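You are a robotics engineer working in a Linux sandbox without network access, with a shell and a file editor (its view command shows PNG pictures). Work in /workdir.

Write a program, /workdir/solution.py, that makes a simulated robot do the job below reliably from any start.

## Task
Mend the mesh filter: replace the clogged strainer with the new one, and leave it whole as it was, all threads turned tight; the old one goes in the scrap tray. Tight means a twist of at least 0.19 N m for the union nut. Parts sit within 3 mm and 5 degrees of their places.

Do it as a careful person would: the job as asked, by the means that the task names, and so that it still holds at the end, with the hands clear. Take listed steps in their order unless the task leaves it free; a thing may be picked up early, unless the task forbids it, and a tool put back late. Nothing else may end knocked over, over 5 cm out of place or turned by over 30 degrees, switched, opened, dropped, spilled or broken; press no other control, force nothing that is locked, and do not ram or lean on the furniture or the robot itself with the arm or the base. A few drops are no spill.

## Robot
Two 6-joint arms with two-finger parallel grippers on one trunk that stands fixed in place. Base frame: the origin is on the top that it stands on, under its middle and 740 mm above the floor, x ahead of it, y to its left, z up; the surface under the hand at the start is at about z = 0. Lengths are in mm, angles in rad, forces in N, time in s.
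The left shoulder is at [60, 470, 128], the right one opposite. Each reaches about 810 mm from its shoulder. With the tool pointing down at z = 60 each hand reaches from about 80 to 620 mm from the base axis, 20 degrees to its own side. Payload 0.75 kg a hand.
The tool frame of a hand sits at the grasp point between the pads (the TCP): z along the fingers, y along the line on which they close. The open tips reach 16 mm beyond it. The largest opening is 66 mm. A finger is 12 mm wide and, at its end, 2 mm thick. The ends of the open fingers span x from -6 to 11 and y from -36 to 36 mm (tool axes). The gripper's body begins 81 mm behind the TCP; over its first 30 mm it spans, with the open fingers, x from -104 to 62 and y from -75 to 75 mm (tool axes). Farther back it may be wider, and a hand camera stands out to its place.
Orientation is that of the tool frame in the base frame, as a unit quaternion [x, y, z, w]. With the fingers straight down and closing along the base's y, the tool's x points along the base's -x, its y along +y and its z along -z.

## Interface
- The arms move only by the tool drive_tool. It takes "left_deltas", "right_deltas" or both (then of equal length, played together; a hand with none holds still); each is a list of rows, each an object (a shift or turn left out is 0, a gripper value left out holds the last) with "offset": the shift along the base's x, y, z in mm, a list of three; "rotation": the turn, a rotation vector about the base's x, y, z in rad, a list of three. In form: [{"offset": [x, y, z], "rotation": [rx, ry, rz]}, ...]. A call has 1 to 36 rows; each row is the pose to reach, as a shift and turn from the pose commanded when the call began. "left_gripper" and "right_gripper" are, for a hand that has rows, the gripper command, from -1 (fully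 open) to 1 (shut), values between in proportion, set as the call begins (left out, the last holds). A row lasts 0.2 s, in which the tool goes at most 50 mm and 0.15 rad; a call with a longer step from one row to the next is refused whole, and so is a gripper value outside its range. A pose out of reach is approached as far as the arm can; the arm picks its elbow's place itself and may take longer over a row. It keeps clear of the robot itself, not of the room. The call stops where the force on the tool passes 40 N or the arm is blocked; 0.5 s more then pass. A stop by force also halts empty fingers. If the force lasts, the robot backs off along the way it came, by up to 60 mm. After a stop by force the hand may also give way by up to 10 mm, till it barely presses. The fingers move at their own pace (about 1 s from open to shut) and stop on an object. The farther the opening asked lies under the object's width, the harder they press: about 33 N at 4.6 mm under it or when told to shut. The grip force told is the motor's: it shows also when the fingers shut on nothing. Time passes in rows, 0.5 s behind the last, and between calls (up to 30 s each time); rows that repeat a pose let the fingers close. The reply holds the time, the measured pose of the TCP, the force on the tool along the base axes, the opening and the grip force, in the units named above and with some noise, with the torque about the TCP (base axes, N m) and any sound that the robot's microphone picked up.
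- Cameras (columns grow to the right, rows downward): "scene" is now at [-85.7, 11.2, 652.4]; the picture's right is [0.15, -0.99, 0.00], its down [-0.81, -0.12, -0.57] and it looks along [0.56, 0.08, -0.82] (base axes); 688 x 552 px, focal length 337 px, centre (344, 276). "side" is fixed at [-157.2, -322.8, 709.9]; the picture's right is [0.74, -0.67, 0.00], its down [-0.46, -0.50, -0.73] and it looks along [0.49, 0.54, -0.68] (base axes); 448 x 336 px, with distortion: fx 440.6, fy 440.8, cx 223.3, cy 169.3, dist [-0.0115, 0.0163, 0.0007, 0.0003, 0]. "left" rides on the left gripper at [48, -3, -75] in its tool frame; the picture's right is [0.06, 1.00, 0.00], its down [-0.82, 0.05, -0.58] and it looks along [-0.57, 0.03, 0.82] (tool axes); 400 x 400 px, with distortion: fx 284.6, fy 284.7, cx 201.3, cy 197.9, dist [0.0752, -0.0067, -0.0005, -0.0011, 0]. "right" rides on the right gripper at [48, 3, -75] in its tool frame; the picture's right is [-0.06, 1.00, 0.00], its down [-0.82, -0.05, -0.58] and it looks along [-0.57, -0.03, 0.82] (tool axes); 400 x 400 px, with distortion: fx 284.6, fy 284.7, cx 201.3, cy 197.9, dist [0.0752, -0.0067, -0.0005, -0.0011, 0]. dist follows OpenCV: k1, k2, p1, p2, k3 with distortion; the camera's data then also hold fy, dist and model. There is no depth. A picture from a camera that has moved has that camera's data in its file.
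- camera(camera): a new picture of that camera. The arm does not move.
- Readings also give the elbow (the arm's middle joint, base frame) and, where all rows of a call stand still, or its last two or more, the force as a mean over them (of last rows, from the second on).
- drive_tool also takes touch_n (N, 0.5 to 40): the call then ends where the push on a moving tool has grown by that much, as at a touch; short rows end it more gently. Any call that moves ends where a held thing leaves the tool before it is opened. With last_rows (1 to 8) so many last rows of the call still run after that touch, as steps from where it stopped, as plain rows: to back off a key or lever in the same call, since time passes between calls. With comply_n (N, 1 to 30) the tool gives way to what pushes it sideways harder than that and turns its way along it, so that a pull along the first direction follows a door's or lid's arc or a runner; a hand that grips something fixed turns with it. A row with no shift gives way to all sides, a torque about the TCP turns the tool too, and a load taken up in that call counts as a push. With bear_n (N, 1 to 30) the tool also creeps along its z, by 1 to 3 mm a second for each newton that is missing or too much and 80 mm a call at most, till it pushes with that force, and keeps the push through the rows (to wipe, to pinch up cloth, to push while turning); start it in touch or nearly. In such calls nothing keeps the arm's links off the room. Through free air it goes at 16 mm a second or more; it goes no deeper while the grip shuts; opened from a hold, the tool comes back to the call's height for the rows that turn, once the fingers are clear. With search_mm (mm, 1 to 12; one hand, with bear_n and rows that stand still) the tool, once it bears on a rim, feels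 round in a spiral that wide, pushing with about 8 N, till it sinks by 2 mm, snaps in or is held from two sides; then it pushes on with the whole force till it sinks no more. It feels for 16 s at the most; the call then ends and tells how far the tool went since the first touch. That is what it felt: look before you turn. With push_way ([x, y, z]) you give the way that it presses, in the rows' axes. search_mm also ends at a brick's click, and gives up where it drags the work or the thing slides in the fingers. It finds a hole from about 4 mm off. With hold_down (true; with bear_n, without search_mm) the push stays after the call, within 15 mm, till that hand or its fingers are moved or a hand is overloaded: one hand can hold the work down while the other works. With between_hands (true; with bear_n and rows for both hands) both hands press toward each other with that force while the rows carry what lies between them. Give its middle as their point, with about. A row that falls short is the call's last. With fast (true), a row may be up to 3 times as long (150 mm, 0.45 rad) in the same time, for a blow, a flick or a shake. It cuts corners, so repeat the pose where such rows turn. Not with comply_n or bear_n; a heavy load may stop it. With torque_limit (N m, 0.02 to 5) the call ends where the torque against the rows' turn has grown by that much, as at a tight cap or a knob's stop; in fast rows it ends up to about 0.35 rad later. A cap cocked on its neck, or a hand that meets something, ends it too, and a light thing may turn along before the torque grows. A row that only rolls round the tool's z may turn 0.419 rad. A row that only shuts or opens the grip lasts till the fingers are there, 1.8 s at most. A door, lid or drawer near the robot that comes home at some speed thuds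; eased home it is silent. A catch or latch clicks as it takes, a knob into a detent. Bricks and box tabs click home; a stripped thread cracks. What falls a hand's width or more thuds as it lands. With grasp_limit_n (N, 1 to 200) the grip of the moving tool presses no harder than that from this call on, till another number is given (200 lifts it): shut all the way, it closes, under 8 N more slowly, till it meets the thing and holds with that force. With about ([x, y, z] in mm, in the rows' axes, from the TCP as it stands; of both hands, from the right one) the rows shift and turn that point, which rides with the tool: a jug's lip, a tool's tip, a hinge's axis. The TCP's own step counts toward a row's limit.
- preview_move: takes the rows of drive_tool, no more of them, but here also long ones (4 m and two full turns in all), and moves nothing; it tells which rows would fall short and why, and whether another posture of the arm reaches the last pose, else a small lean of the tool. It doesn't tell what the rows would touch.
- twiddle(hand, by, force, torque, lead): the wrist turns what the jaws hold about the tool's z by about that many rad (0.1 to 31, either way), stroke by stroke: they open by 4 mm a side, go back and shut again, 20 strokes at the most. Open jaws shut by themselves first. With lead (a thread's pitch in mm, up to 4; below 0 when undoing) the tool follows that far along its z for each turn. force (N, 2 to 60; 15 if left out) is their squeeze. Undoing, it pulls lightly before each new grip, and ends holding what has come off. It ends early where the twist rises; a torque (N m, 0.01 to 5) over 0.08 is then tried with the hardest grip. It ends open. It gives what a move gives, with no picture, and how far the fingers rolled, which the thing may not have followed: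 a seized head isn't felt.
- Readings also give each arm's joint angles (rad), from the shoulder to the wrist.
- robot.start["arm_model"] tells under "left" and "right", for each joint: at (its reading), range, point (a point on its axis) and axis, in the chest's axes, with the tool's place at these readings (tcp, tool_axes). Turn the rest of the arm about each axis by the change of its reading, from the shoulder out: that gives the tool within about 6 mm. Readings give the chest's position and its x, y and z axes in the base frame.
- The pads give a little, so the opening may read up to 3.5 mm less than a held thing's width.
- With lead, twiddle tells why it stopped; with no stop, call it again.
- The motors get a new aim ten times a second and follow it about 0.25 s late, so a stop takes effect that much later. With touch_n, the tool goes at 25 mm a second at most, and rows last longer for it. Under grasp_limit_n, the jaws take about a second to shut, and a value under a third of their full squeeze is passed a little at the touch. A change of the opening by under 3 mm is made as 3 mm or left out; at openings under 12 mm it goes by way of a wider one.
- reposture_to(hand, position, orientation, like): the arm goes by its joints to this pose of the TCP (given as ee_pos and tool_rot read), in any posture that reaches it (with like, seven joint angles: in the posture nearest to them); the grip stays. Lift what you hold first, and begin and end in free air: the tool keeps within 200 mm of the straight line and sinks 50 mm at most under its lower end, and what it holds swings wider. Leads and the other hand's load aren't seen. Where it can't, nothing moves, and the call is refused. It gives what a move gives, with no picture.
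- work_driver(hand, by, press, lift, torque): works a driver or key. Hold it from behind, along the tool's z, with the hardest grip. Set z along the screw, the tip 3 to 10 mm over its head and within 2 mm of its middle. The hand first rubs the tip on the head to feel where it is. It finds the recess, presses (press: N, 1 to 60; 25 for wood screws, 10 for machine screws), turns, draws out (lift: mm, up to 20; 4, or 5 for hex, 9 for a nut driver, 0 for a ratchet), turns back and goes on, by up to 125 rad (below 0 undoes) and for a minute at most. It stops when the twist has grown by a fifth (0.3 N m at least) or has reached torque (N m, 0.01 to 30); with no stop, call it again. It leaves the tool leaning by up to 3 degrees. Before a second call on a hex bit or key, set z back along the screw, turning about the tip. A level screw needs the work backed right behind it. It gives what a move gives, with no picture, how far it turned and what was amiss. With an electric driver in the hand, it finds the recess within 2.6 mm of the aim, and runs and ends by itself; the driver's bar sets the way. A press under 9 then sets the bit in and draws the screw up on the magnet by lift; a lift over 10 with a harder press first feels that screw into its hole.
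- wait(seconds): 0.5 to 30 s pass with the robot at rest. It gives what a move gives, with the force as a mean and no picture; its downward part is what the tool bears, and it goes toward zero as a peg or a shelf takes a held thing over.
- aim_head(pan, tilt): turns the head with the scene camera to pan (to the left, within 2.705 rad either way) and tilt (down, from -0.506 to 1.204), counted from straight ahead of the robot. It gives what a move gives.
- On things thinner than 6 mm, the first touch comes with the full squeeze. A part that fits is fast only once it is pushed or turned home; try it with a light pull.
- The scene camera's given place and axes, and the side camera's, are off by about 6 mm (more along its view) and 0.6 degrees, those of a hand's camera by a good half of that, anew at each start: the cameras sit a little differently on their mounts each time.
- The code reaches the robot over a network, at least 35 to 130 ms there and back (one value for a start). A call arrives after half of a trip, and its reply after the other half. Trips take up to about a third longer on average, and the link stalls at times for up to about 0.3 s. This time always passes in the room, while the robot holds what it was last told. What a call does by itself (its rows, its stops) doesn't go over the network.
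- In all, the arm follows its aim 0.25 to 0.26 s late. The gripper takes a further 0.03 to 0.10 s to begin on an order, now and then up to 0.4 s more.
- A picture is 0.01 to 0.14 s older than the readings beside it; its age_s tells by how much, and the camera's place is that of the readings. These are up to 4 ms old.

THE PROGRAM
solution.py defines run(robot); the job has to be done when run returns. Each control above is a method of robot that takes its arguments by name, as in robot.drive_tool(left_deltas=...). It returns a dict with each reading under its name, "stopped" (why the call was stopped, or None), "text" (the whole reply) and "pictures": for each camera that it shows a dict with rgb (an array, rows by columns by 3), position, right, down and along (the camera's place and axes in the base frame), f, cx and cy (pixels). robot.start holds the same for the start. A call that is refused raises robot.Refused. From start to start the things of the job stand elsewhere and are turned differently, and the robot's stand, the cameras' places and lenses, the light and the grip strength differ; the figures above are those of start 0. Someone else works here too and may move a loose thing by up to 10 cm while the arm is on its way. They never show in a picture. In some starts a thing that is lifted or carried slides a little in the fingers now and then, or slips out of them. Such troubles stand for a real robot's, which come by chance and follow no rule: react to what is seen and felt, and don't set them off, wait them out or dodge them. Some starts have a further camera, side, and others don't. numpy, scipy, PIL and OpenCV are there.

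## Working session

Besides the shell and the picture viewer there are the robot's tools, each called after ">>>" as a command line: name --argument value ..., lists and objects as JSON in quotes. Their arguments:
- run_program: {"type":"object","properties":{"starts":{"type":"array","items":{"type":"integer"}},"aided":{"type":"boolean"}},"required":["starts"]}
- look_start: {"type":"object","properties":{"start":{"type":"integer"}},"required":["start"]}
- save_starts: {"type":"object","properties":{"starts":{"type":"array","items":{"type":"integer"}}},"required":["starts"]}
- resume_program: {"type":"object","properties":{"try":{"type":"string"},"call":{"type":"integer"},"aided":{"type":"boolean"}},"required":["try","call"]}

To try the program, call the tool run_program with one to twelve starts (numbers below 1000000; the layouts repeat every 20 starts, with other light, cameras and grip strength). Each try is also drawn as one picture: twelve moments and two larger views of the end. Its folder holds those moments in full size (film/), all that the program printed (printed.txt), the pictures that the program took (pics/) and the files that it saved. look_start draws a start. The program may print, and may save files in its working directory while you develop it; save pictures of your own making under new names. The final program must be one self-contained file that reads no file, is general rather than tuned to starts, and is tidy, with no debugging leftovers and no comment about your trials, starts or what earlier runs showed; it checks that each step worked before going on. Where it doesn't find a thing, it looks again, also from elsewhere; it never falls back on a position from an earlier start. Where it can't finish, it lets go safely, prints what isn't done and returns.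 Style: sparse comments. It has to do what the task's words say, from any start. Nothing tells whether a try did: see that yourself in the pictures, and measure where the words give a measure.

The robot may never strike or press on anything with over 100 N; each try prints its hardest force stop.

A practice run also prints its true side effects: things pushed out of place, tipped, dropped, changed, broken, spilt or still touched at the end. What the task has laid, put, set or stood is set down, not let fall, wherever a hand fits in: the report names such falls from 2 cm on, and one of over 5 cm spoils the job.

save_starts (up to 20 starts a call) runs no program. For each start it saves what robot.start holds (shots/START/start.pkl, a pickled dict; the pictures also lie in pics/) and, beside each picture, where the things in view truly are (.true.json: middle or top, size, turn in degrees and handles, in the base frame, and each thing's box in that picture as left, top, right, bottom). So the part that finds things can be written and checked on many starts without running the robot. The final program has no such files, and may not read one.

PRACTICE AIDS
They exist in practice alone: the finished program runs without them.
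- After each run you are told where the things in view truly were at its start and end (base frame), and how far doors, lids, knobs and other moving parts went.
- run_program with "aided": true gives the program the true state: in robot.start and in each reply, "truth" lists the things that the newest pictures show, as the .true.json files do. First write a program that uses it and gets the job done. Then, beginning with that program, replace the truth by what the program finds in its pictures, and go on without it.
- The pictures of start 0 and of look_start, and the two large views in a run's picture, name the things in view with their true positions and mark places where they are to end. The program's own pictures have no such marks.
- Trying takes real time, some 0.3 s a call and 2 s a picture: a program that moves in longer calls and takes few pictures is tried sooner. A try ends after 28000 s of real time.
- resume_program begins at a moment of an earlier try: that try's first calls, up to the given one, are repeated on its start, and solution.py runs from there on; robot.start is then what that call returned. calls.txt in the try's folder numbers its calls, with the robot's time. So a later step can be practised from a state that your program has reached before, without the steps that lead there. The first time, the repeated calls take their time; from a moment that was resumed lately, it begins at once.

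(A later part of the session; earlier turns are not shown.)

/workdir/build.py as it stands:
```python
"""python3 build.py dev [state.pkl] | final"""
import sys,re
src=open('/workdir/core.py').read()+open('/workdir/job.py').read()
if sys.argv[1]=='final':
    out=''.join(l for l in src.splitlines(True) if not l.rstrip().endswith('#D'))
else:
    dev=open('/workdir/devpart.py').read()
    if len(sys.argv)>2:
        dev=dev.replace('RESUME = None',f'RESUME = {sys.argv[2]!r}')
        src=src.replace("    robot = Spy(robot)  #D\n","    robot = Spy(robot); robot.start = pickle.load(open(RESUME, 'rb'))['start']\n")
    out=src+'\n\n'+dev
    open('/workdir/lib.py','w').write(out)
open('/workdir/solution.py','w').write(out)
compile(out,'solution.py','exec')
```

```bash
cd /workdir; ls; wc -l core.py job.py devpart.py build.py; cat core.py
```

```text
__pycache__
an1.py
an2.py
an3.py
an4.py
build.py
cal1.pkl
core.py
core_v1.py
core_v2.py
dev.py
devpart.py
dv.py
geo.py
job.py
job_v2.py
kin.py
layouts.json
lib.py
mont.py
pics
runs
shots
solution.py
solution_final_v1.py
start0
t1.py
t2.py
t3.py
t_cal.py
trk.py
v
zoom.py
  585 core.py
  471 job.py
   44 devpart.py
   14 build.py
 1114 total
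import cv2
import numpy as np
from scipy.ndimage import map_coordinates
from scipy.spatial.transform import Rotation

UP = np.array([0., 0., 1.])
EYE = np.eye(3)
TCP = np.zeros(3)
TIP = np.array([3.8, 0, 15.5])  # middle of the fingers' ends, in tool axes


class Trouble(Exception):
    pass


def rot(v):
    return Rotation.from_rotvec(v).as_matrix()


def rotvec(R):
    return Rotation.from_matrix(R).as_rotvec()


def frame(*columns):
    u, _, v = np.linalg.svd(np.array(columns, float).T)
    return u @ v


def norm(v):
    return np.linalg.norm(v, axis=-1)


def unit(v):
    return v / (norm(v)[..., None] + 1e-12)


def at(p, z):
    return np.array([p[0], p[1], z], float)


def grid(centre, reach, step):
    steps = np.arange(-reach, reach + .1, step)
    points = np.stack(np.meshgrid(steps, steps, [0]), -1).reshape(-1, 3)
    return at(centre, 0) + points[norm(points) <= reach]


def spread(*sigmas):
    return np.diag(np.square(np.hstack(sigmas).astype(float)))


# Outlines are arrays of rows (point, tangent, outward direction) in the thing's own frame.

def segment(a, b, out, step=3.):
    a, b = np.array(a, float), np.array(b, float)
    n = max(2, int(norm(b - a) / step))
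    points = a + (np.arange(n)[:, None] + .5) / n * (b - a)
    return np.stack(np.broadcast_arrays(points, unit(b - a), np.array(out, float)), 1)


def circle(centre, radius, n=36):
    a = np.arange(n) * 2 * np.pi / n
    out = np.stack([np.cos(a), np.sin(a), 0 * a], 1)
    return np.stack([np.array(centre) + radius * out, np.cross(UP, out), out], 1)


def rectangle(a, b, z, step=3.):
    c = np.array([(-a, -b, z), (a, -b, z), (a, b, z), (-a, b, z)])
    outs = [(0, -1, 0), (1, 0, 0), (0, 1, 0), (-1, 0, 0)]
    return np.vstack([segment(c[i], c[(i + 1) % 4], outs[i], step) for i in range(4)])


def crosses(eye, points, cylinders, far=1.):
    """Which sight lines meet one of the upright cylinders (foot, top, radius) before `far` times the point."""
    d = points - eye
    d[:, 2] += 1e-9
    hit = np.zeros(len(points), bool)
    for foot, top, radius in cylinders:
        s = np.clip((np.array([[foot], [top]]) - eye[2]) / d[:, 2], 0, far)
        nearest = np.clip(-d[:, :2] @ eye[:2] / norm(d[:, :2]) ** 2, s.min(0), s.max(0))
        hit |= (s[0] != s[1]) & (norm(eye[:2] + nearest[:, None] * d[:, :2]) < radius)
    return hit


def silhouette(cylinders, covers=()):
    def outline(eye):
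        parts = []
        for foot, top, radius in cylinders:
            parts += [circle((0, 0, z), radius) for z in (foot, top)]
            if norm(eye[:2]) > radius + 1:
                half = np.arccos(radius / norm(eye[:2]))
                for a in np.arctan2(eye[1], eye[0]) + np.array([-half, half]):
                    out = np.array([np.cos(a), np.sin(a), 0])
                    parts.append(segment(radius * out + foot * UP, radius * out + top * UP, out))
        rows = np.vstack(parts)
        beside = rows[:, 0] + .3 * rows[:, 2]
        return rows[~crosses(eye, beside, cylinders, 9.) & ~crosses(eye, beside, covers)]
    return outline


def plate_outline(eye):
    screws = [circle((x, y, 10.5), 3.6, 8) for x in (-33, 33) for y in (-73, 73)]
    rows = np.vstack([rectangle(45, 85, 10)] + screws)
    hidden = crosses(eye, rows[:, 0], [(10, 74, 31), (60, 160, 25)])
    for y in range(-66, 67, 11):
        hidden |= crosses(eye - (0, y, 0), rows[:, 0] - (0, y, 0), [(11, 50, 21)])
    return rows[~hidden]


def finger_corners(width, side):
    """Outer edge, the two corners of the tip, inner edge: the finger as its camera sees it, in tool axes."""
    near = np.array([9.13, side * (width / 2 + .25), 15.5])
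    far = np.array([-1.5, side * (width / 2 + .37), 15.78])
    return np.array([near + (3.7, side * 21.9, -30), near, far, far + (-5.1, 0, -30)])


def finger_outline(width):
    parts = []
    for side in (-1, 1):
        c = finger_corners(width, side)
        parts += [segment(c[0], c[1], (1, 0, 0), 2), segment(c[1], c[2], UP, 1)[1:-1], segment(c[2], c[3], (-1, 0, 0), 2)]
    return lambda eye: np.vstack(parts)


def sample(image, uv):
    return map_coordinates(image, [uv[..., 1], uv[..., 0]], order=1, mode='nearest')


def table_colour(picture):
    some = picture['rgb'][::4, ::4].reshape(-1, 3) + 1.
    wood = (some[:, 0] > 45) & (some[:, 0] > 1.25 * some[:, 2]) & (some[:, 0] < 1.8 * some[:, 1])
    return np.median(some[wood] if wood.sum() > 200 else some, 0)


class View:
    """A picture with its camera; colours are taken relative to the table's."""

    def __init__(self, picture, table):
        self.R = frame(picture['right'], picture['down'], picture['along'])
        self.t = np.array(picture['position'], float)
        self.focal = np.array([picture['f'], picture.get('fy', picture['f'])], float)
        self.centre = np.array([picture['cx'], picture['cy']], float)
        self.dist = np.array(picture.get('dist', np.zeros(5)), float)
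        self.rgb = cv2.GaussianBlur((picture['rgb'] / table).astype(np.float32), (0, 0), .7)
        r, g, b = self.rgb.transpose(2, 0, 1)
        self.light = (g + b) / 2
        self.pale = b - r
        self.red = r - g
        self.blue = b - 3 * r
        self.grey = b > 1.35 * r + .05
        self.wood = ~self.grey & (g > .7 * r) & (r > .2)
        self.masked = np.pad(np.zeros(np.subtract(g.shape, 8), np.uint8), 4, constant_values=1)

    def pixels(self, points):
        """Pixels of points given in the camera's axes."""
        xy = points[..., :2] / np.maximum(points[..., 2:], 1)
        x, y = np.moveaxis(np.clip(xy, -3, 3), -1, 0)
        k1, k2, p1, p2, k3 = self.dist
        r2 = np.minimum(x * x + y * y, 2)
        gain = 1 + r2 * (k1 + r2 * (k2 + r2 * k3))
        xy = np.stack([x * gain + 2 * p1 * x * y + p2 * (r2 + 2 * x * x),
                       y * gain + 2 * p2 * x * y + p1 * (r2 + 2 * y * y)], -1)
        return xy * self.focal + self.centre

    def project(self, points):
        return self.pixels((points - self.t) @ self.R)

    def on_level(self, uv, z):
        """Where the sight lines of pixels meet the height z."""
        xy = (np.asarray(uv, float).reshape(-1, 1, 2) - self.centre) / self.focal
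        xy = cv2.undistortPoints(xy, EYE, self.dist).reshape(np.shape(uv))
        d = np.concatenate([xy, np.ones_like(xy[..., :1])], -1) @ self.R.T
        return self.t + d * (z - self.t[2]) / np.minimum(d[..., 2:], -1e-3)

    def seen(self, uv):
        return sample(self.masked, uv) == 0

    def cover(self, mask, points):
        """The share of the points, along their last axis but one, that show the mask."""
        u, v = np.moveaxis(np.rint(self.project(points)).astype(int), -1, 0)
        mask = mask & (self.masked == 0)
        return mask[np.clip(v, 0, mask.shape[0] - 1), np.clip(u, 0, mask.shape[1] - 1)].mean(-1)

    def find(self, mask, shape, places):
        """At which place an upright cylinder of the mask's colour best stands free on the table, and how well."""
        foot, top, radius, margin = shape
        ring = circle((0, 0, 0), 1, 12)[:, 0]
        height = ((foot + top) / 2 + np.sign(ring[:, 0].round(2)) * (top - foot) / 2)[:, None] * UP
        ahead = unit((places - self.t) * (1, 1, 0))[:, None]
        out = ring[:, :1] * ahead + ring[:, 1:2] * np.cross(UP, ahead)
        middle = places[:, None] + height
        score = (self.cover(mask, np.hstack([middle + .8 * radius * out, middle - .4 * radius * ahead]))
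                 - 2 * self.cover(~self.wood, middle + (radius + margin) * out))
        best = places[score.argmax()]
        good = (score > score.max() - .08) & (norm(places - best) < radius)
        return places[good].mean(0), score.max()

    def relative(self, p, R=EYE):
        return self.R.T @ (p - self.t), self.R.T @ R

    def trace(self, rows, pose):
        p, R = pose
        points = rows[:, 0] @ R.T + p
        uv, along, out = (self.pixels(points + d @ R.T) for d in (0 * UP, .1 * rows[:, 1], .1 * rows[:, 2]))
        normal = unit(along - uv)[:, ::-1] * (1, -1)
        return uv, normal * np.sign(((out - uv) * normal).sum(1))[:, None]

    def rough_match(self, image, uv, normal, reach, turns, scales, step):
        """The shift, turn and scale in the picture that lay an outline best on falling edges."""
        soft = cv2.GaussianBlur(image, (0, 0), 1.3)
        gx, gy = (np.pad(cv2.Sobel(soft, -1, *k) / 8 * (self.masked == 0), 1) for k in ((1, 0), (0, 1)))
        shifts = np.arange(-reach, reach + 1, 2)
        middle = uv.mean(0)
        best, found = -np.inf, uv
        for turn in turns:
            for scale in scales:
                moved = middle + scale * (uv - middle) @ rot(turn * UP)[:2, :2]
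                u, v = np.rint(moved + 1).astype(int).T[:, :, None, None]
                u, v = np.clip(u + shifts, 0, gx.shape[1] - 1), np.clip(v + shifts[:, None], 0, gx.shape[0] - 1)
                fall = -(gx[v, u] * normal[:, :1, None] + gy[v, u] * normal[:, 1:, None])
                score = np.clip(fall, -.15 * step, .6 * step).sum(0)
                i, j = np.unravel_index(score.argmax(), score.shape)
                if score[i, j] > best:
                    best, found = score[i, j], moved + (shifts[j], shifts[i])
        return found

    def edges(self, image, uv, normal, reach, step):
        """The offset along each normal of the steepest fall, and whether there is one."""
        s = np.arange(-reach - 1, reach + 1.01, .25)
        profile = sample(image, uv[:, None] + s[:, None] * normal[:, None])
        fall, s = profile[:, :-8] - profile[:, 8:], s[4:-4]
        k = fall.argmax(1)
        weight = np.clip(fall - .6 * fall.max(1, keepdims=True), 0, None) * (abs(s - s[k, None]) < 1.6)
        offset = weight @ s / (weight.sum(1) + 1e-9)
        return offset, (fall.max(1) > step / 2) & (k > 0) & (k < len(s) - 1)

    def fit(self, image, outline, place, start, cov, step, reach=0, turns=(0,), scales=(1,)):
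        """Refine the parameters of `place` (a pose in camera axes) till the outline lies on edges of the image.

        Returns them, their covariance, the number of points on an edge and their share of those in view."""
        x = start = np.array(start, float)
        prior = np.linalg.inv(cov)
        deltas = np.diag(np.sqrt(np.diag(cov)) * 1e-3)

        def visible():
            p, R = place(x)
            rows = outline(-p @ R)
            return (rows, *self.trace(rows, (p, R)))

        def solve(x, rows, goal, normal, scale):
            def misfit(x):
                p, R = place(x)
                return ((self.pixels(rows[:, 0] @ R.T + p) - goal) * normal).sum(1)
            r = misfit(x)
            J = np.stack([(misfit(x + d) - r) / d.sum() for d in deltas], 1)
            for _ in range(4):
                weight = 4 / (1 + (r / scale) ** 2)
                info = J.T @ (J * weight[:, None]) + prior
                change = -np.linalg.solve(info, J.T @ (weight * r) + prior @ (x - start))
                x, r = x + change, r + J @ change
            return x, info, r

        rows, uv, normal = visible()
        if reach and len(rows) > 8:
            goal = self.rough_match(image, uv, normal, reach, turns, scales, step)
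            for _ in range(2):
                x = solve(x, rows, goal, normal, 50)[0]
        for reach in (5, 4, 3, 2, 2):
            rows, uv, normal = visible()
            offset, good = self.edges(image, uv, normal, reach, step)
            seen = self.seen(uv)
            good &= seen
            if good.sum() < 8:
                return start, cov, 0, 0.
            goal = uv + offset[:, None] * normal
            x, info, r = solve(x, rows[good], goal[good], normal[good], reach / 4)
        hits = int((abs(r) < .9).sum())
        return x, np.linalg.inv(info), hits, hits / seen.sum()


class Arm:
    """One arm. Its moves bring `point`, given in tool axes, to a place, with the fingers leaned outward by `tilt`
    and turned by `roll`."""

    PLAY = np.array([.002, .012, .0055, .0035, .005, .0035])
    STIFFNESS = np.array([43, 265, 227, 10, 37, 10]) * 1e3

    def __init__(self, rig, name):
        self.rig, self.name = rig, name
        model = rig.state['arm_model'][name]
        chest, axes = np.array(rig.state['chest position']), frame(*rig.state['chest axes'])
        self.used = np.flatnonzero(norm(np.array(model['axis'], float)) > .5)
        self.zero = np.array(model['at'])[self.used]
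        self.limits = np.array(model['range'])[self.used].T
        self.pivots = np.array(model['point'])[self.used] @ axes.T + chest
        self.axes = unit(np.array(model['axis'])[self.used] @ axes.T)
        self.end = axes @ model['tcp'] + chest, axes @ frame(*model['tool_axes'])
        self.shoulder = self.pivots[1]
        self.roll_sign = np.sign(self.axes[5] @ self.end[1][:, 2])
        view = View(rig.state['pictures'][name], rig.tables[name])
        p, R = self.chain(self.joints())
        self.mount = (view.t - p) @ R, R.T @ view.R
        # errors of the joint readings, the camera's mount (turn, shift) and the arm's foot (shift, lean)
        self.error = np.zeros(17)
        self.cov = spread([.03, .01, .015, .05, .03, .07], [.006] * 3, [5] * 3, [12, 12, 2], [.003] * 2)
        self.command = self.plan = self.joints()
        self.sag = np.zeros(6)
        self.adrift = True  # the pose that the robot takes as commanded may differ from `command`
        self.point, self.tilt, self.roll = TIP, 0., 0.

    def reading(self, key):
        return np.array(self.rig.state[f'{self.name}_{key}'], float)

    def chain(self, q, jacobian=False):
        p, R, pivots, axes = np.zeros(3), EYE, [], []
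        for pivot, axis, turn in zip(self.pivots, self.axes, rot(self.axes * (q - self.zero)[:, None])):
            pivots.append(R @ pivot + p)
            axes.append(R @ axis)
            p, R = p + R @ (pivot - turn @ pivot), R @ turn
        p, R = R @ self.end[0] + p, R @ self.end[1]
        return (p, R, np.hstack([np.cross(axes, p - pivots), axes]).T) if jacobian else (p, R)

    def inverse(self, p, R, q):
        weight = np.array([1, 1, 1, 200, 200, 200.])
        for _ in range(40):
            p1, R1, J = self.chain(q, True)
            miss = np.hstack([p - p1, rotvec(R @ R1.T)]) * weight
            if norm(miss) < .02:
                break
            J = J * weight[:, None]
            change = np.linalg.solve(J.T @ J + 9 * np.eye(6), J.T @ miss)
            q = q + change / max(1, abs(change).max() / .3)
        return q, norm(miss)

    def joints(self):
        q = self.reading('joint angles')[self.used]
        p, _, J = self.chain(q, True)
        return q + J[:3].T @ np.linalg.solve(J[:3] @ J[:3].T + 5e3 * EYE, self.reading('ee_pos') - p)

    def true_pose(self, q, error):
        p, R = self.chain(q + error[:6])
        lean = rot([*error[15:17], 0])
        return lean @ (p - self.shoulder) + self.shoulder + error[12:15], lean @ R

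    def pose(self, q=None):
        p, R = self.true_pose(self.joints() if q is None else q, self.error)
        return p + R @ self.point, R

    def place(self):
        return self.pose()[0]

    def heading(self, p):
        return np.arctan2(*(p - self.shoulder - self.error[12:15])[1::-1])

    def attitude(self, p, tilt, roll):
        return rot(self.heading(p) * UP) @ rot([0, -tilt, 0]) @ np.diag([-1., 1, -1]) @ rot(roll * UP)

    def angles(self, q):
        p, R = self.pose(q)
        z = rot(-self.heading(p) * UP) @ R[:, 2]
        tilt, roll = np.arctan2(z[0], -z[2]), self.roll_sign * q[5]
        return tilt, roll + rotvec(self.attitude(p, tilt, roll).T @ R)[2]

    def solve(self, p, tilt, roll, seed=None, bend=.4):
        """Joint readings for a pose, or None where the elbow would be bent by less than `bend`."""
        R = self.attitude(p, tilt, roll)
        if seed is None:
            seed = np.array([self.heading(p) * self.axes[0, 2], .2, 1.3, 0, 1.6 - 1.5 * tilt, self.roll_sign * roll])
        lean = rot([*self.error[15:17], 0])
        tcp = (p - R @ self.point - self.shoulder - self.error[12:15]) @ lean + self.shoulder
        q, miss = self.inverse(tcp, lean.T @ R, seed + self.error[:6])
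        q = q - self.error[:6]
        inside = (q > self.limits[0] + .03).all() and (q < self.limits[1] - .03).all()
        return q if miss < 1 and inside and q[2] > bend else None

    def lean(self, places, least=0.):
        """Choose the smallest tilt with which all the places are in easy reach."""
        for tilt in np.arange(least, 1.1, .05):
            if all(self.solve(p, tilt, self.roll, bend=.7) is not None for p in places):
                self.tilt = tilt
                return
        raise Trouble(f'the {self.name} arm cannot reach {np.round(places)}')

    def drive(self, commands=(), **options):
        """Play joint commands as rows; with none the hand holds still."""
        p0, R0 = self.chain(self.command)
        commands = list(commands) or [self.command]
        rows = []
        for q in commands:
            p, R = self.chain(q)
            rows.append({'offset': (p - p0).tolist(), 'rotation': rotvec(R @ R0.T).tolist()})
        state = self.rig.call('drive_tool', **{f'{self.name}_deltas': rows}, **options)
        self.command = commands[-1]
        if state['stopped'] or 'out of reach' in state['text']:
            self.command = self.plan = self.joints()
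            self.adrift = True
        return state['stopped']

    def anchor(self):
        """In free air, tell the robot the commanded pose outright."""
        if not self.adrift:
            return
        position, R = self.chain(self.command)
        like = np.zeros(len(self.reading('joint angles')))
        like[self.used] = self.command
        try:
            self.rig.call('reposture_to', hand=self.name, position=position.tolist(),
                          orientation=Rotation.from_matrix(R).as_quat().tolist(), like=like.tolist())
            self.adrift = False
        except self.rig.robot.Refused as refusal:
            log('   refused', refusal)  #D
            pass

    def spin(self, roll, step=.4, rest=0, **options):
        """Roll the hand and leave the other joints as they are told."""
        turn = np.eye(6)[5] * self.roll_sign * (roll - self.roll)
        shares = np.linspace(0, 1, int(abs(turn[5]) / step) + 2)[1:].tolist() + [1] * rest
        self.plan, self.roll = self.plan + turn, roll
        stopped = self.drive([self.command + share * turn for share in shares], **options)
        if stopped:
            self.roll = self.angles(self.plan)[1]
        return stopped

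    def move(self, p, step=3., load=0., **options):
        """A straight move from the pose last aimed at, pushing down with `load`; joints are led by their friction."""
        begin = np.hstack([self.pose(self.plan)[0], self.angles(self.plan)])
        way = np.hstack([p, self.tilt, self.roll]) - begin
        n = int(max(norm(way[:3]) / step, (abs(way[3:]).sum() + norm(way[:2]) / 300) / .12)) + 1
        commands, q = [], self.plan
        for share in np.arange(1, n + 1) / n:
            pose, last = begin + share * way, q
            q = self.solve(pose[:3], *pose[3:], last)
            if q is None:
                raise Trouble(f'the {self.name} arm cannot reach {np.round(p)}')
            lead = np.clip((q - last) / (.1 * abs(q - last).max() + 1e-4), -1, 1) * self.PLAY
            _, R, J = self.chain(q, True)
            commands.append(q + self.sag + lead - load * (J[2] + np.cross(R @ self.point, UP) @ J[3:]) / self.STIFFNESS)
        jump = commands[0] - self.command
        commands = [self.command + jump / 2] * bool(abs(jump).max() > .012) + commands
        self.plan = q
        for i in range(0, len(commands), 36):
            stopped = self.drive(commands[i:i + 36], **options)
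            if stopped:
                return stopped
        LOG.append((self.name, q, self.joints(), self.command, lead, load, self.width()))  #D

    def go(self, p, step=25.):
        """Move through free air, and learn the joints' sag from what is left."""
        stopped = self.move(p, step)
        if stopped:
            raise Trouble(f'the {self.name} arm was stopped: {stopped}')
        self.sag = np.clip(self.sag + .5 * (self.plan - self.joints()), -.05, .05)

    def travel(self, p, height, step=25.):
        """Go up to the height, across and down."""
        here = self.pose(self.plan)[0]
        if norm((p - here)[:2]) > 10:
            if here[2] < height - 5:
                self.go(at(here, height), step)
            if p[2] < height - 5:
                self.go(at(p, height), step)
        self.go(p, step)

    def settle(self):
        """Shake the friction out with a dying swing, in free air."""
        self.anchor()
        for _ in range(3):
            centre = self.plan + self.sag
            self.drive([centre + self.PLAY * size * (-1) ** i for i, size in enumerate(np.linspace(2.3, 0, 10))])
            miss = self.plan - self.joints()
            self.sag = np.clip(self.sag + .8 * miss, -.05, .05)
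            if abs(miss).max() < .004:
                break

    def rehearse(self, p, hover, within=.6, bias=0.):
        """Come straight down to `hover` mm over p till that ends where it should. Returns what to add to the aim."""
        side = rot(self.heading(p) * UP)[:, 1]
        for gain in (.8, .6, .5, .4):
            self.move(p + bias + (hover + 10) * UP + 1.5 * side, 10)
            self.move(p + bias + hover * UP)
            miss = p + hover * UP - self.place()
            log('      rehearse', miss)  #D
            if norm(miss * (1, 1, .4)) < within:
                break
            bias = bias + gain * np.clip(miss, -5, 5)
        return bias

    def press(self, p, force):
        """Push straight down over p from the height at hand; returns the height reached."""
        z = self.place()[2]
        above = self.solve(at(p, z + 1), self.tilt, self.roll, self.plan)
        self.plan = self.plan if above is None else above
        self.move(at(p, z - 1), 1.5, force)
        show(self, f'press {force}')  #D
        return self.place()[2]

    def swing(self, p, tilt):
        """Pass the wrist's straight position, with the whole arm in one plane."""
        self.anchor()
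        q = self.solve(p, tilt, self.roll)
        if q is None:
            raise Trouble(f'the {self.name} arm cannot reach {np.round(p)}')
        commands = np.linspace(self.command, q + self.sag, 20)
        commands[:, 3] = 0
        self.plan, self.tilt = q, tilt
        if self.drive(commands):
            raise Trouble(f'the {self.name} arm was stopped')

    def open(self, width=66.):
        self.drive(**{f'{self.name}_gripper': 1 - width / 33})

    def shut(self, force=60):
        self.drive(**{f'{self.name}_gripper': 1.}, grasp_limit_n=force)
        return self.width()

    def width(self):
        return float(self.reading('width'))

    def upright(self):
        """The tool's axes in which a thing stands upright at the present tilt, as columns."""
        return self.attitude(self.shoulder + (500, 0, 0), self.tilt, self.roll).T

    def camera_pose(self, q, error):
        p, R = self.true_pose(q, error)
        return p + R @ (self.mount[0] + error[9:12]), R @ rot(error[6:9]) @ self.mount[1]

    def in_camera(self, error):
        """The tool's pose in the camera's axes."""
        R = (rot(error[6:9]) @ self.mount[1]).T
        return -R @ (self.mount[0] + error[9:12]), R

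    def look(self, plate=None, fingers=False):
        """A picture from the hand. The fingers and the filter's plate in it correct the arm's model."""
        view = self.rig.view(self.name)
        R = view.R @ self.mount[1].T
        q = self.inverse(view.t - R @ self.mount[0], R, self.joints())[0]
        if fingers:
            dark = -np.minimum(view.rgb.mean(2), 1.2)
            x, cov, hits, share = view.fit(dark, finger_outline(self.width()), self.in_camera, self.error, self.cov,
                                           .3, 30, scales=np.arange(.88, 1.17, .02))
            log('   fingers', hits, share)  #D
            if share > .6:
                self.error, self.cov = x, cov
        p, R = self.in_camera(self.error)
        for side in (-1, 1):
            c = view.pixels(finger_corners(self.width(), side) @ R.T + p)
            c[[0, 3]] += 12 * (c[[0, 3]] - c[[1, 2]])
            cv2.fillPoly(view.masked, [np.rint(c).astype(np.int32)], 1)
        view.masked = cv2.dilate(view.masked, np.ones((7, 7), np.uint8))
        view.t, view.R = self.camera_pose(q, self.error)
        view.calibrated = plate is not None and self.calibrate(view, q, plate)
        return view

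    def calibrate(self, view, q, plate):
        def camera(x):
            t, R = self.camera_pose(q, x[:17])
            return t + x[17:20], rot(x[20:]) @ R

        def place(x):
            t, R = camera(x)
            return (plate[0] - t) @ R, R.T @ plate[1]

        cov = spread(np.zeros(17), [.3] * 3, [.001] * 3)
        cov[:17, :17] = self.cov
        x, cov, hits, share = view.fit(view.light, plate_outline, place, np.pad(self.error, (0, 6)), cov, .16,
                                       *((60, np.arange(-.18, .19, .03), (.95, 1, 1.05)) if self.cov[0, 0] > 8e-4 else (16,)))
        log('   plate', hits, share, self.true_pose(q, x[:17])[0] - self.true_pose(q, self.error)[0])  #D
        if hits < 45 or share < .6:
            return False
        self.error, self.cov = x[:17], cov[:17, :17] + spread([.0004] * 6, np.zeros(6), [.15] * 3, [0, 0])
        view.t, view.R = camera(x)
        return True


class Rig:
    def __init__(self, robot):
        self.robot, self.state = robot, robot.start
        self.tables = {name: table_colour(picture) for name, picture in self.state['pictures'].items()}
        self.left, self.right = Arm(self, 'left'), Arm(self, 'right')

    def call(self, name, **arguments):
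        self.state = getattr(self.robot, name)(**arguments)
        return self.state

    def view(self, camera):
        return View(self.robot.camera(camera=camera)['pictures'][camera], self.tables[camera])
```

```bash
cd /workdir; cat job.py
```

```text
# Heights over the table when the filter is whole, and sizes of its parts.
SEAT, RIM, STRAINER_TOP, PLUG_FLANGE, COLLAR = 50., 58., 112., 115., 143.5
LENGTH, SPIGOT = 62., 8.
ON_NIPPLE = 77.  # height of the TCP when the palm rests on the bowl's nipple
STRAINER = [(0, 7, 13), (7, 55, 12.4), (55, 62, 13)]
SLEEVE = [(18, 84, 23)]
NUT = [(0, 18, 29)]
PLUG = [(8, 11, 13.7), (11, 25, 6.4)]
TIGHT = .33
STROKE = 2.
OVER_FILTER, OVER_PARTS = 185., 145.
PALM = np.array([3.8, 0, 5.])


class Job:
    def __init__(self, robot):
        self.rig = Rig(robot)
        self.arms = [self.rig.left, self.rig.right]
        self.head = self.rig.state['head pan, tilt']
        self.taken = {}

    def steps(self):
        return [('find the parts', self.survey),
                ('undo the union nut', self.unscrew),
                ('set the bowl aside', self.park_bowl),
                ('take out the clogged strainer', self.pull_strainer),
                ('lay the clogged strainer in the tray', self.scrap_strainer),
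                ('fit the new strainer and the plug', self.fit_strainer),
                ('put the bowl back', self.return_bowl),
                ('tighten the union nut', self.screw)]

    # Looking

    def overviews(self):
        """Pictures of the whole table, each from elsewhere."""
        yield self.rig.view('scene')
        for arm in self.arms:
            self.stand_by(arm)
        for pan, tilt in ((0, 0), (.4, 0), (-.4, 0), (0, -.3)):
            self.rig.call('aim_head', pan=self.head[0] + pan, tilt=self.head[1] + tilt)
            view = self.rig.view('scene')
            self.rig.call('aim_head', pan=self.head[0], tilt=self.head[1])
            yield view
        if 'side' in self.rig.tables:
            yield self.rig.view('side')

    def search(self, name, finder):
        for view in self.overviews():
            found = finder(view)
            if found is not None:
                log('search', name, found)  #D
                return found
        raise Trouble(f'the {name} is not to be seen')

    def off_plate(self, places):
        """How far places lie from the filter's plate."""
        return norm(np.maximum(abs((places - self.filter) @ self.plate[1])[..., :2] - (45, 85), 0))

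    def table(self, step, clear=10):
        places = grid(self.filter, 480, step)
        keep = (self.off_plate(places) > clear) & (norm(places) > 75) & (places[:, 0] > -20)
        for arm in self.arms:
            keep &= norm((places - arm.shoulder)[:, :2]) > 130
        return places[keep]

    def find_plate(self, view):
        _, _, stats, centres = cv2.connectedComponentsWithStats((view.blue > .1).astype(np.uint8))
        best, found = 30, None
        for k in 1 + np.argsort(-stats[1:, 4])[:8]:
            p = view.on_level(centres[k], 85)[:2]
            for yaw in np.arange(12) * np.pi / 12 if stats[k, 4] > 40 and norm(p) < 700 else ():
                x, _, hits, share = view.fit(view.light, plate_outline, lambda x: view.relative(at(x, 0), rot(x[2] * UP)),
                                             [*p, yaw], spread(15, 15, .3), .16, 6, (-.1, 0, .1))
                if hits * share > best and share > .55 and norm(x[:2] - p) < 20:
                    best, found = hits * share, (at(x, 0), rot(x[2] * UP))
        return found

    def find_tray(self, view):
        p, score = view.find(view.grey, (4, 20, 48, 58), self.table(8, 45))
        for _ in range(4):
            places = grid(p, 100, 4)
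            share = view.cover(view.grey, places[:, None] + 15 * UP) * (self.off_plate(places) > 10)
            p = share @ places / (share.sum() + 1e-9)
        return p if score > .72 else None

    def find_strainer(self, view, places=None):
        p, score = view.find(view.grey & (view.blue < 0), (0, LENGTH, 13, 7), self.table(4) if places is None else places)
        log('   strainer', p, score)  #D
        return p if score > .68 else None

    def find_bowl(self, view, places=None):
        p, score = view.find(view.grey, (20, 84, 23, 14), self.table(5, 25) if places is None else places)
        side = p + 23 * unit(at(view.t - p, 0)) + np.arange(30, 80, 5)[:, None] * UP
        log('   bowl', p, score, view.cover(view.blue > 0, side))  #D
        return p if score > .6 and view.cover(view.blue > 0, side) > .4 else None

    def free_spot(self, near, room):
        """The nearest bare spot of table with that much room, in easy reach of the arms."""
        def finder(view):
            places = self.table(10, room)
            places = places[(norm(places) > 130) & (places[:, 0] > 90) & (places[:, 0] < self.filter[0] + 20)]
            for p, distance in self.taken.values():
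                places = places[norm(places - p) > distance + room]
            reach = norm((places - self.turner.shoulder)[:, :2])
            places = places[(reach > 230) & (reach < 540)]
            places = places[view.cover(view.wood, places[:, None] + grid(TCP, room, 8)) > .9]
            return places[norm(places - near).argmin()] if len(places) else None
        return self.search('free spot', finder)

    def outline_at(self, view, image, cylinders, p, step, covers=(), sigmas=(4, 4, .01)):
        """Where an upright thing near p stands by its outline, or None."""
        x, _, hits, share = view.fit(image, silhouette(cylinders, covers), view.relative, p, spread(*sigmas), step, 8)
        log('   outline', x, hits, share)  #D
        return x if hits > 20 and share > .45 else None

    def pinpoint(self, arm, name, finder, measure, middle):
        """Find a loose thing, and measure its place with the hand's camera from close by."""
        point, p = arm.point, None
        for _ in range(5):
            p = self.search(name, finder) if p is None else p
            arm.travel(at(p, OVER_PARTS), OVER_PARTS)
            arm.point = np.array([8., 0, 170 - middle])
            arm.go(at(p, middle))
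            arm.point = point
            view = arm.look()
            view.masked |= cv2.dilate((view.red > .45 * view.rgb[..., 0]).astype(np.uint8), np.ones((5, 5), np.uint8))
            aimed, p = p, finder(view, grid(p, 60, 2))
            p = p if p is None else measure(view, p)
            if p is not None and norm(p - aimed) < 20:
                return p
        raise Trouble(f'the {name} could not be made out')

    # Moving

    def stand_by(self, arm):
        here = arm.place()
        arm.travel(np.array([330, np.copysign(400, arm.shoulder[1]), 240]), max(OVER_FILTER, min(here[2], 240)), 35)

    def calibrate(self, arm):
        """Learn the arm's errors from views of the filter's plate."""
        good, target = 0, at(self.filter, 20)
        for lean, roll in [(0, 0), (.35, 0), (0, 2.4), (0, -1.5), (0, 0), (.2, .8), (.3, -.7), (0, 0)]:
            arm.point, arm.roll = np.array([-20, 0, 215.]), roll
            arm.lean([target], .35)
            arm.tilt += lean
            arm.go(target, 35)
            good += arm.look(self.plate, fingers=good < 3).calibrated
            if good >= 5 and not roll:
                break
        arm.point, arm.roll = TIP, 0.
        if good < 4:
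            raise Trouble(f'the {arm.name} hand does not see the filter well')

    def pinch(self, arm, foot, height):
        """Take a thing that stands at `foot` by its knob, which begins at the height given."""
        arm.open(26)
        p = at(foot, height + 5 * np.sin(arm.tilt))
        bias = arm.rehearse(p, 4, 1)
        arm.move(p + bias)
        held = 11 < arm.shut() < 14.5
        show(arm, 'pinch')  #D
        if held:
            p, R = arm.pose()
            arm.tilt = arm.angles(arm.joints())[0]
            arm.point = TIP + (foot - p) @ R * (1, 0, 1)
        else:
            self.let_go(arm)
        return held

    def let_go(self, arm, width=28):
        arm.open(width)
        arm.point = TIP
        arm.go(arm.place() + 30 * UP, 8)

    def feel_in(self, arm, mouth, spacing, rings=2):
        """Lower the held part into a mouth; where it lands on the rim, try again a little aside."""
        bias = 0
        for ring in range(rings + 1):
            for aside in circle(TCP, ring * spacing, max(1, 6 * ring))[:, 0]:
                bias = arm.rehearse(mouth + aside, 3, bias=bias)
                arm.move(mouth + aside + bias - 3 * UP, 2, 2)
                show(arm, f'feel {aside}')  #D
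                if arm.place()[2] < mouth[2] - 1.2 and arm.press(mouth + aside + bias, 6) < mouth[2] - 2.5:
                    return mouth + aside + bias
        return None

    # The job

    def survey(self):
        for arm in self.arms:
            self.stand_by(arm)
            arm.anchor()
        self.plate = self.search('filter', self.find_plate)
        self.filter = self.plate[0]
        self.taken['tray'] = self.search('tray', self.find_tray), 90
        self.taken['strainer'] = self.search('new strainer', self.find_strainer), 45
        self.arms.sort(key=lambda arm: norm(arm.shoulder - self.taken['strainer'][0]) - norm(arm.shoulder - self.taken['tray'][0]))
        self.fitter, self.helper = self.arms
        farther = norm(self.fitter.shoulder - self.filter) - norm(self.helper.shoulder - self.filter)
        self.turner = self.helper if farther > 40 else self.fitter
        for arm in self.arms:
            if arm is not self.turner:
                self.calibrate(arm)
                self.stand_by(arm)
        self.calibrate(self.turner)

    def over_nut(self, roll):
        arm = self.turner
        arm.point, arm.roll = TCP, 0.
        arm.open()
        arm.lean([at(self.filter, OVER_FILTER + 15)])
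        arm.travel(at(self.filter, OVER_FILTER + 15), OVER_FILTER + 15)
        arm.tilt = 0.
        arm.go(at(self.filter, 160))
        arm.spin(roll)
        arm.settle()
        arm.look(self.plate)
        arm.move(at(self.filter, ON_NIPPLE + 14), 10)
        arm.move(at(self.filter, ON_NIPPLE + 5))

    def take_nut(self, roll, force):
        arm = self.turner
        if arm.width() < 64:
            arm.open()
        if abs(arm.roll - roll) > .01:
            arm.spin(roll)
        for load in (6, 8, 10):
            if arm.place()[2] > ON_NIPPLE + 1.3 or arm.adrift and load == 6:
                arm.press(self.filter, load)
        held = 54 < arm.shut(force) < 60
        show(arm, 'nut')  #D
        return held

    def turn_nut(self, roll, step, **options):
        """Returns the angle through which the hand rolled and kept its grip, and why it stopped early."""
        arm = self.turner
        before = arm.angles(arm.joints())[1]
        stopped = arm.spin(roll, step, **options)
        show(arm, 'turned')  #D
        return abs(arm.angles(arm.joints())[1] - before) * (arm.width() > 54), stopped

    def leave_nut(self):
        arm = self.turner
        arm.open()
        arm.move(at(self.filter, 160), 10)
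        arm.spin(0.)
        arm.point = TIP
        arm.lean([at(self.filter, OVER_FILTER)], .2)
        arm.go(at(self.filter, OVER_FILTER))

    def unscrew(self, due=20.):
        arm, turned = self.turner, 0
        self.over_nut(STROKE)
        for stroke in range(14):
            if self.take_nut(STROKE, 25 if stroke < 8 else 33):
                turned += self.turn_nut(-STROKE, .3 if stroke else .15)[0]
            if turned > due and arm.width() > 54:
                z = arm.place()[2]
                arm.plan = arm.joints()
                arm.move(at(self.filter, z + 7))
                free = arm.place()[2] > z + 4 and arm.width() > 54
                show(arm, f'lift {free}')  #D
                arm.move(at(self.filter, z))
                if free:
                    return self.leave_nut()
        raise Trouble('the union nut does not come free')

    def set_down(self, arm, spot):
        arm.travel(at(spot, 20), OVER_PARTS, 15)
        arm.move(at(spot, 2))
        for _ in range(4):
            z = arm.place()[2]
            if arm.press(spot, 4) > z - .6:
                break

    def park_bowl(self):
        arm = self.turner
        self.taken['strainer'] = self.search('new strainer', self.find_strainer), 45
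        spot = self.free_spot(self.filter + 130 * unit(at(arm.shoulder - self.filter, 0)), 55)
        arm.lean([at(p, OVER_PARTS + 110) for p in (self.filter, spot)], .1)
        arm.travel(at(self.filter, 180), OVER_FILTER)
        arm.settle()
        arm.look(self.plate)
        if not any(self.pinch(arm, at(self.filter, SEAT), COLLAR) for _ in range(3)):
            raise Trouble('the bowl could not be gripped')
        arm.move(at(self.filter, SEAT + 15))
        arm.move(at(self.filter, OVER_PARTS), 6)
        held(arm, 'bowl')  #D
        if arm.width() < 6:
            raise Trouble('the bowl slipped')
        self.set_down(arm, spot)
        held(arm, 'bowl')  #D
        self.let_go(arm)
        self.taken['bowl'] = spot, 40
        if arm is not self.fitter:
            self.stand_by(arm)

    def pull_strainer(self):
        arm, helper = self.fitter, self.helper
        spot = self.free_spot(np.array([200, np.copysign(50, arm.shoulder[1]), 0]), 35)
        arm.lean([at(self.filter, OVER_PARTS + 80), at(spot, 300), at(self.taken['strainer'][0], OVER_PARTS + 80)], .2)
        arm.travel(at(self.filter, 165), OVER_FILTER)
        arm.settle()
        arm.look(self.plate)
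        if not any(self.pinch(arm, at(self.filter, SEAT), PLUG_FLANGE + .7) for _ in range(3)):
            raise Trouble('the plug could not be gripped')
        arm.move(at(self.filter, SEAT + 15))
        arm.travel(at(spot, 170), OVER_PARTS, 15)
        held(arm, 'plug', 'clog')  #D
        middle = arm.place() + LENGTH / 2 * UP
        back = -rot(helper.heading(middle) * UP)[:, 0]
        helper.point, helper.tilt = PALM, 0.
        helper.open()
        helper.go(at(middle + 210 * back, 230), 35)
        helper.swing(at(middle + 120 * back, 230), np.pi / 2)
        helper.go(middle + 50 * back)
        helper.settle()
        helper.go(middle, 10)
        if not 19 < helper.shut() < 28:
            raise Trouble('the clogged strainer did not come out')
        arm.point = arm.point + (LENGTH - SPIGOT) * arm.upright()[:, 2]
        plug, gap = arm.place(), arm.place()[2] - helper.place()[2]
        for force in (0, 5, 10, 15, 20, 25):
            if force:
                helper.move(middle, load=force)
            arm.move(plug + 16 * UP, load=-force)
            show(arm, f'pull {force}'), show(helper)  #D
            if arm.place()[2] - helper.place()[2] > gap + 11:
                break
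        else:
            raise Trouble('the plug does not come out of the clogged strainer')
        arm.go(plug + 35 * UP, 10)
        held(arm, 'plug', 'clog')  #D
        helper.go(at(middle + 120 * back, middle[2]))
        helper.swing(at(middle + 210 * back, 230), 0.)
        self.stand_by(arm)

    def scrap_strainer(self):
        arm = self.helper
        for _ in range(4):
            self.stand_by(arm)
            tray = self.search('tray', self.find_tray)
            arm.travel(at(tray, 60), OVER_PARTS)
            view = arm.look()
            floor = view.cover(view.grey, circle(at(tray, 4), 35)[:, 0]) / max(view.cover(view.light > -9, circle(at(tray, 4), 35)[:, 0]), .1)
            log('floor', floor)  #D
            if floor > .55:
                break
        else:
            raise Trouble('the tray does not stay in its place')
        if arm.width() < 18:
            raise Trouble('the clogged strainer slipped')
        arm.move(at(tray, 20), 8)
        arm.press(tray, 4)
        self.let_go(arm, 42)
        self.stand_by(arm)
        self.taken['tray'] = tray, 90

    def fit_strainer(self):
        arm = self.fitter
        p = self.pinpoint(arm, 'new strainer', self.find_strainer,
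                          lambda view, p: self.outline_at(view, view.pale, STRAINER, p, .3), LENGTH / 2)
        arm.go(at(p, LENGTH + 25))
        arm.settle()
        held(arm, 'plug', 'new')  #D
        aim = self.feel_in(arm, at(p, LENGTH), 1.5, 1)
        if aim is None:
            raise Trouble('the plug does not enter the new strainer')
        for force in (12, 18, 23):
            z = arm.press(aim, force)
        if z > LENGTH - SPIGOT + 1.5:
            raise Trouble('the plug does not go home')
        arm.press(aim, 0)
        arm.point = TIP
        here, R = arm.pose()
        arm.point = TIP + (p - here) @ R * (1, 0, 1)
        arm.move(at(p, 15))
        arm.travel(at(self.filter, RIM + 25), OVER_PARTS, 15)
        arm.settle()
        held(arm, 'plug', 'new')  #D
        aim = self.feel_in(arm, at(self.filter, RIM), 1.8)
        if aim is None:
            raise Trouble('the new strainer does not enter its seat')
        for force in (10, 16):
            z = arm.press(aim, force)
        if z > SEAT + 1.5:
            raise Trouble('the new strainer does not go home')
        arm.press(aim, 0)
        self.let_go(arm)
        tr(self.rig, 'plug', 'new', cam=arm.name)  #D
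        if arm is not self.turner:
            self.stand_by(arm)

    def return_bowl(self):
        arm = self.turner
        arm.lean([at(p, OVER_PARTS + 110) for p in (self.filter, self.taken['bowl'][0])], .1)
        p = self.pinpoint(arm, 'bowl', self.find_bowl,
                          lambda view, p: self.outline_at(view, view.blue, SLEEVE, p, .8), 70)
        arm.go(at(p, 130))
        arm.settle()
        if not self.pinch(arm, p, COLLAR - SEAT):
            raise Trouble('the bowl could not be gripped')
        arm.move(at(p, 15))
        arm.travel(at(self.filter, OVER_PARTS), OVER_PARTS, 15)
        held(arm, 'bowl')  #D
        bias = arm.rehearse(at(self.filter, PLUG_FLANGE), 15, 1)
        if arm.move(at(self.filter, RIM + 12) + bias, 4, touch_n=14):
            raise Trouble('the bowl does not pass over the plug')
        aim = self.feel_in(arm, at(self.filter, RIM), 1.5)
        if aim is None:
            raise Trouble('the bowl does not enter its seat')
        if arm.press(aim, 8) > SEAT + 1.5:
            raise Trouble('the bowl does not go home')
        arm.press(aim, 0)
        self.let_go(arm)
        tr(self.rig, 'bowl', 'nut', 'sleeve', cam=arm.name)  #D

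    def twist(self):
        """Roll on by a little and read the torque at rest."""
        arm = self.turner
        arm.spin(arm.roll + .05, rest=2)
        log('   twist', arm.reading('wrist_torque')[2], arm.angles(arm.joints())[1], arm.width())  #D
        return arm.reading('wrist_torque')[2]

    def tighten(self, friction):
        """Twist on in small steps while the nut resists; true once it holds the torque wanted."""
        twists = [self.twist() - friction]
        for _ in range(12):
            twists.append(self.twist() - friction)
            if not .12 < np.mean(twists[-2:]) < TIGHT:
                break
        return np.mean(twists[-2:]) >= TIGHT

    def screw(self):
        arm, turned = self.turner, 0
        self.over_nut(-STROKE - .2)
        arm.press(self.filter, 6)
        friction = np.clip(np.mean([self.twist() for _ in range(4)]), .04, .12)
        for _ in range(12):
            if not self.take_nut(-STROKE, 15 if turned < 22 else 27):
                continue
            angle, stopped = self.turn_nut(STROKE, .3 if turned < 13 else .12, torque_limit=.32)
            turned += angle
            if (stopped or turned > 19) and self.take_nut(0., 27) and self.tighten(friction):
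                log('turned', turned)  #D
                self.leave_nut()
                view = arm.look(self.plate)
                p = self.outline_at(view, view.blue, SLEEVE, at(self.filter, 48), .8, sigmas=(1, 1, 3))
                tr(self.rig, 'bowl', 'nut', 'sleeve')  #D
                return
        raise Trouble('the union nut does not come tight')


def run(robot):
    robot = Spy(robot)  #D
    job = Job(robot)
    steps = job.steps()
    job, steps = maybe_resume(job, steps, robot)  #D
    try:
        while steps:
            keep(job, steps[0][0])  #D
            steps[0][1]()
            steps.pop(0)
    except (Trouble, robot.Refused) as trouble:
        print(f'Stopped: {trouble}. Not done:', '; '.join(name for name, _ in steps))
        trace(job)  #D
    for arm in job.arms:
        job.stand_by(arm)
    finish(job)  #D
```

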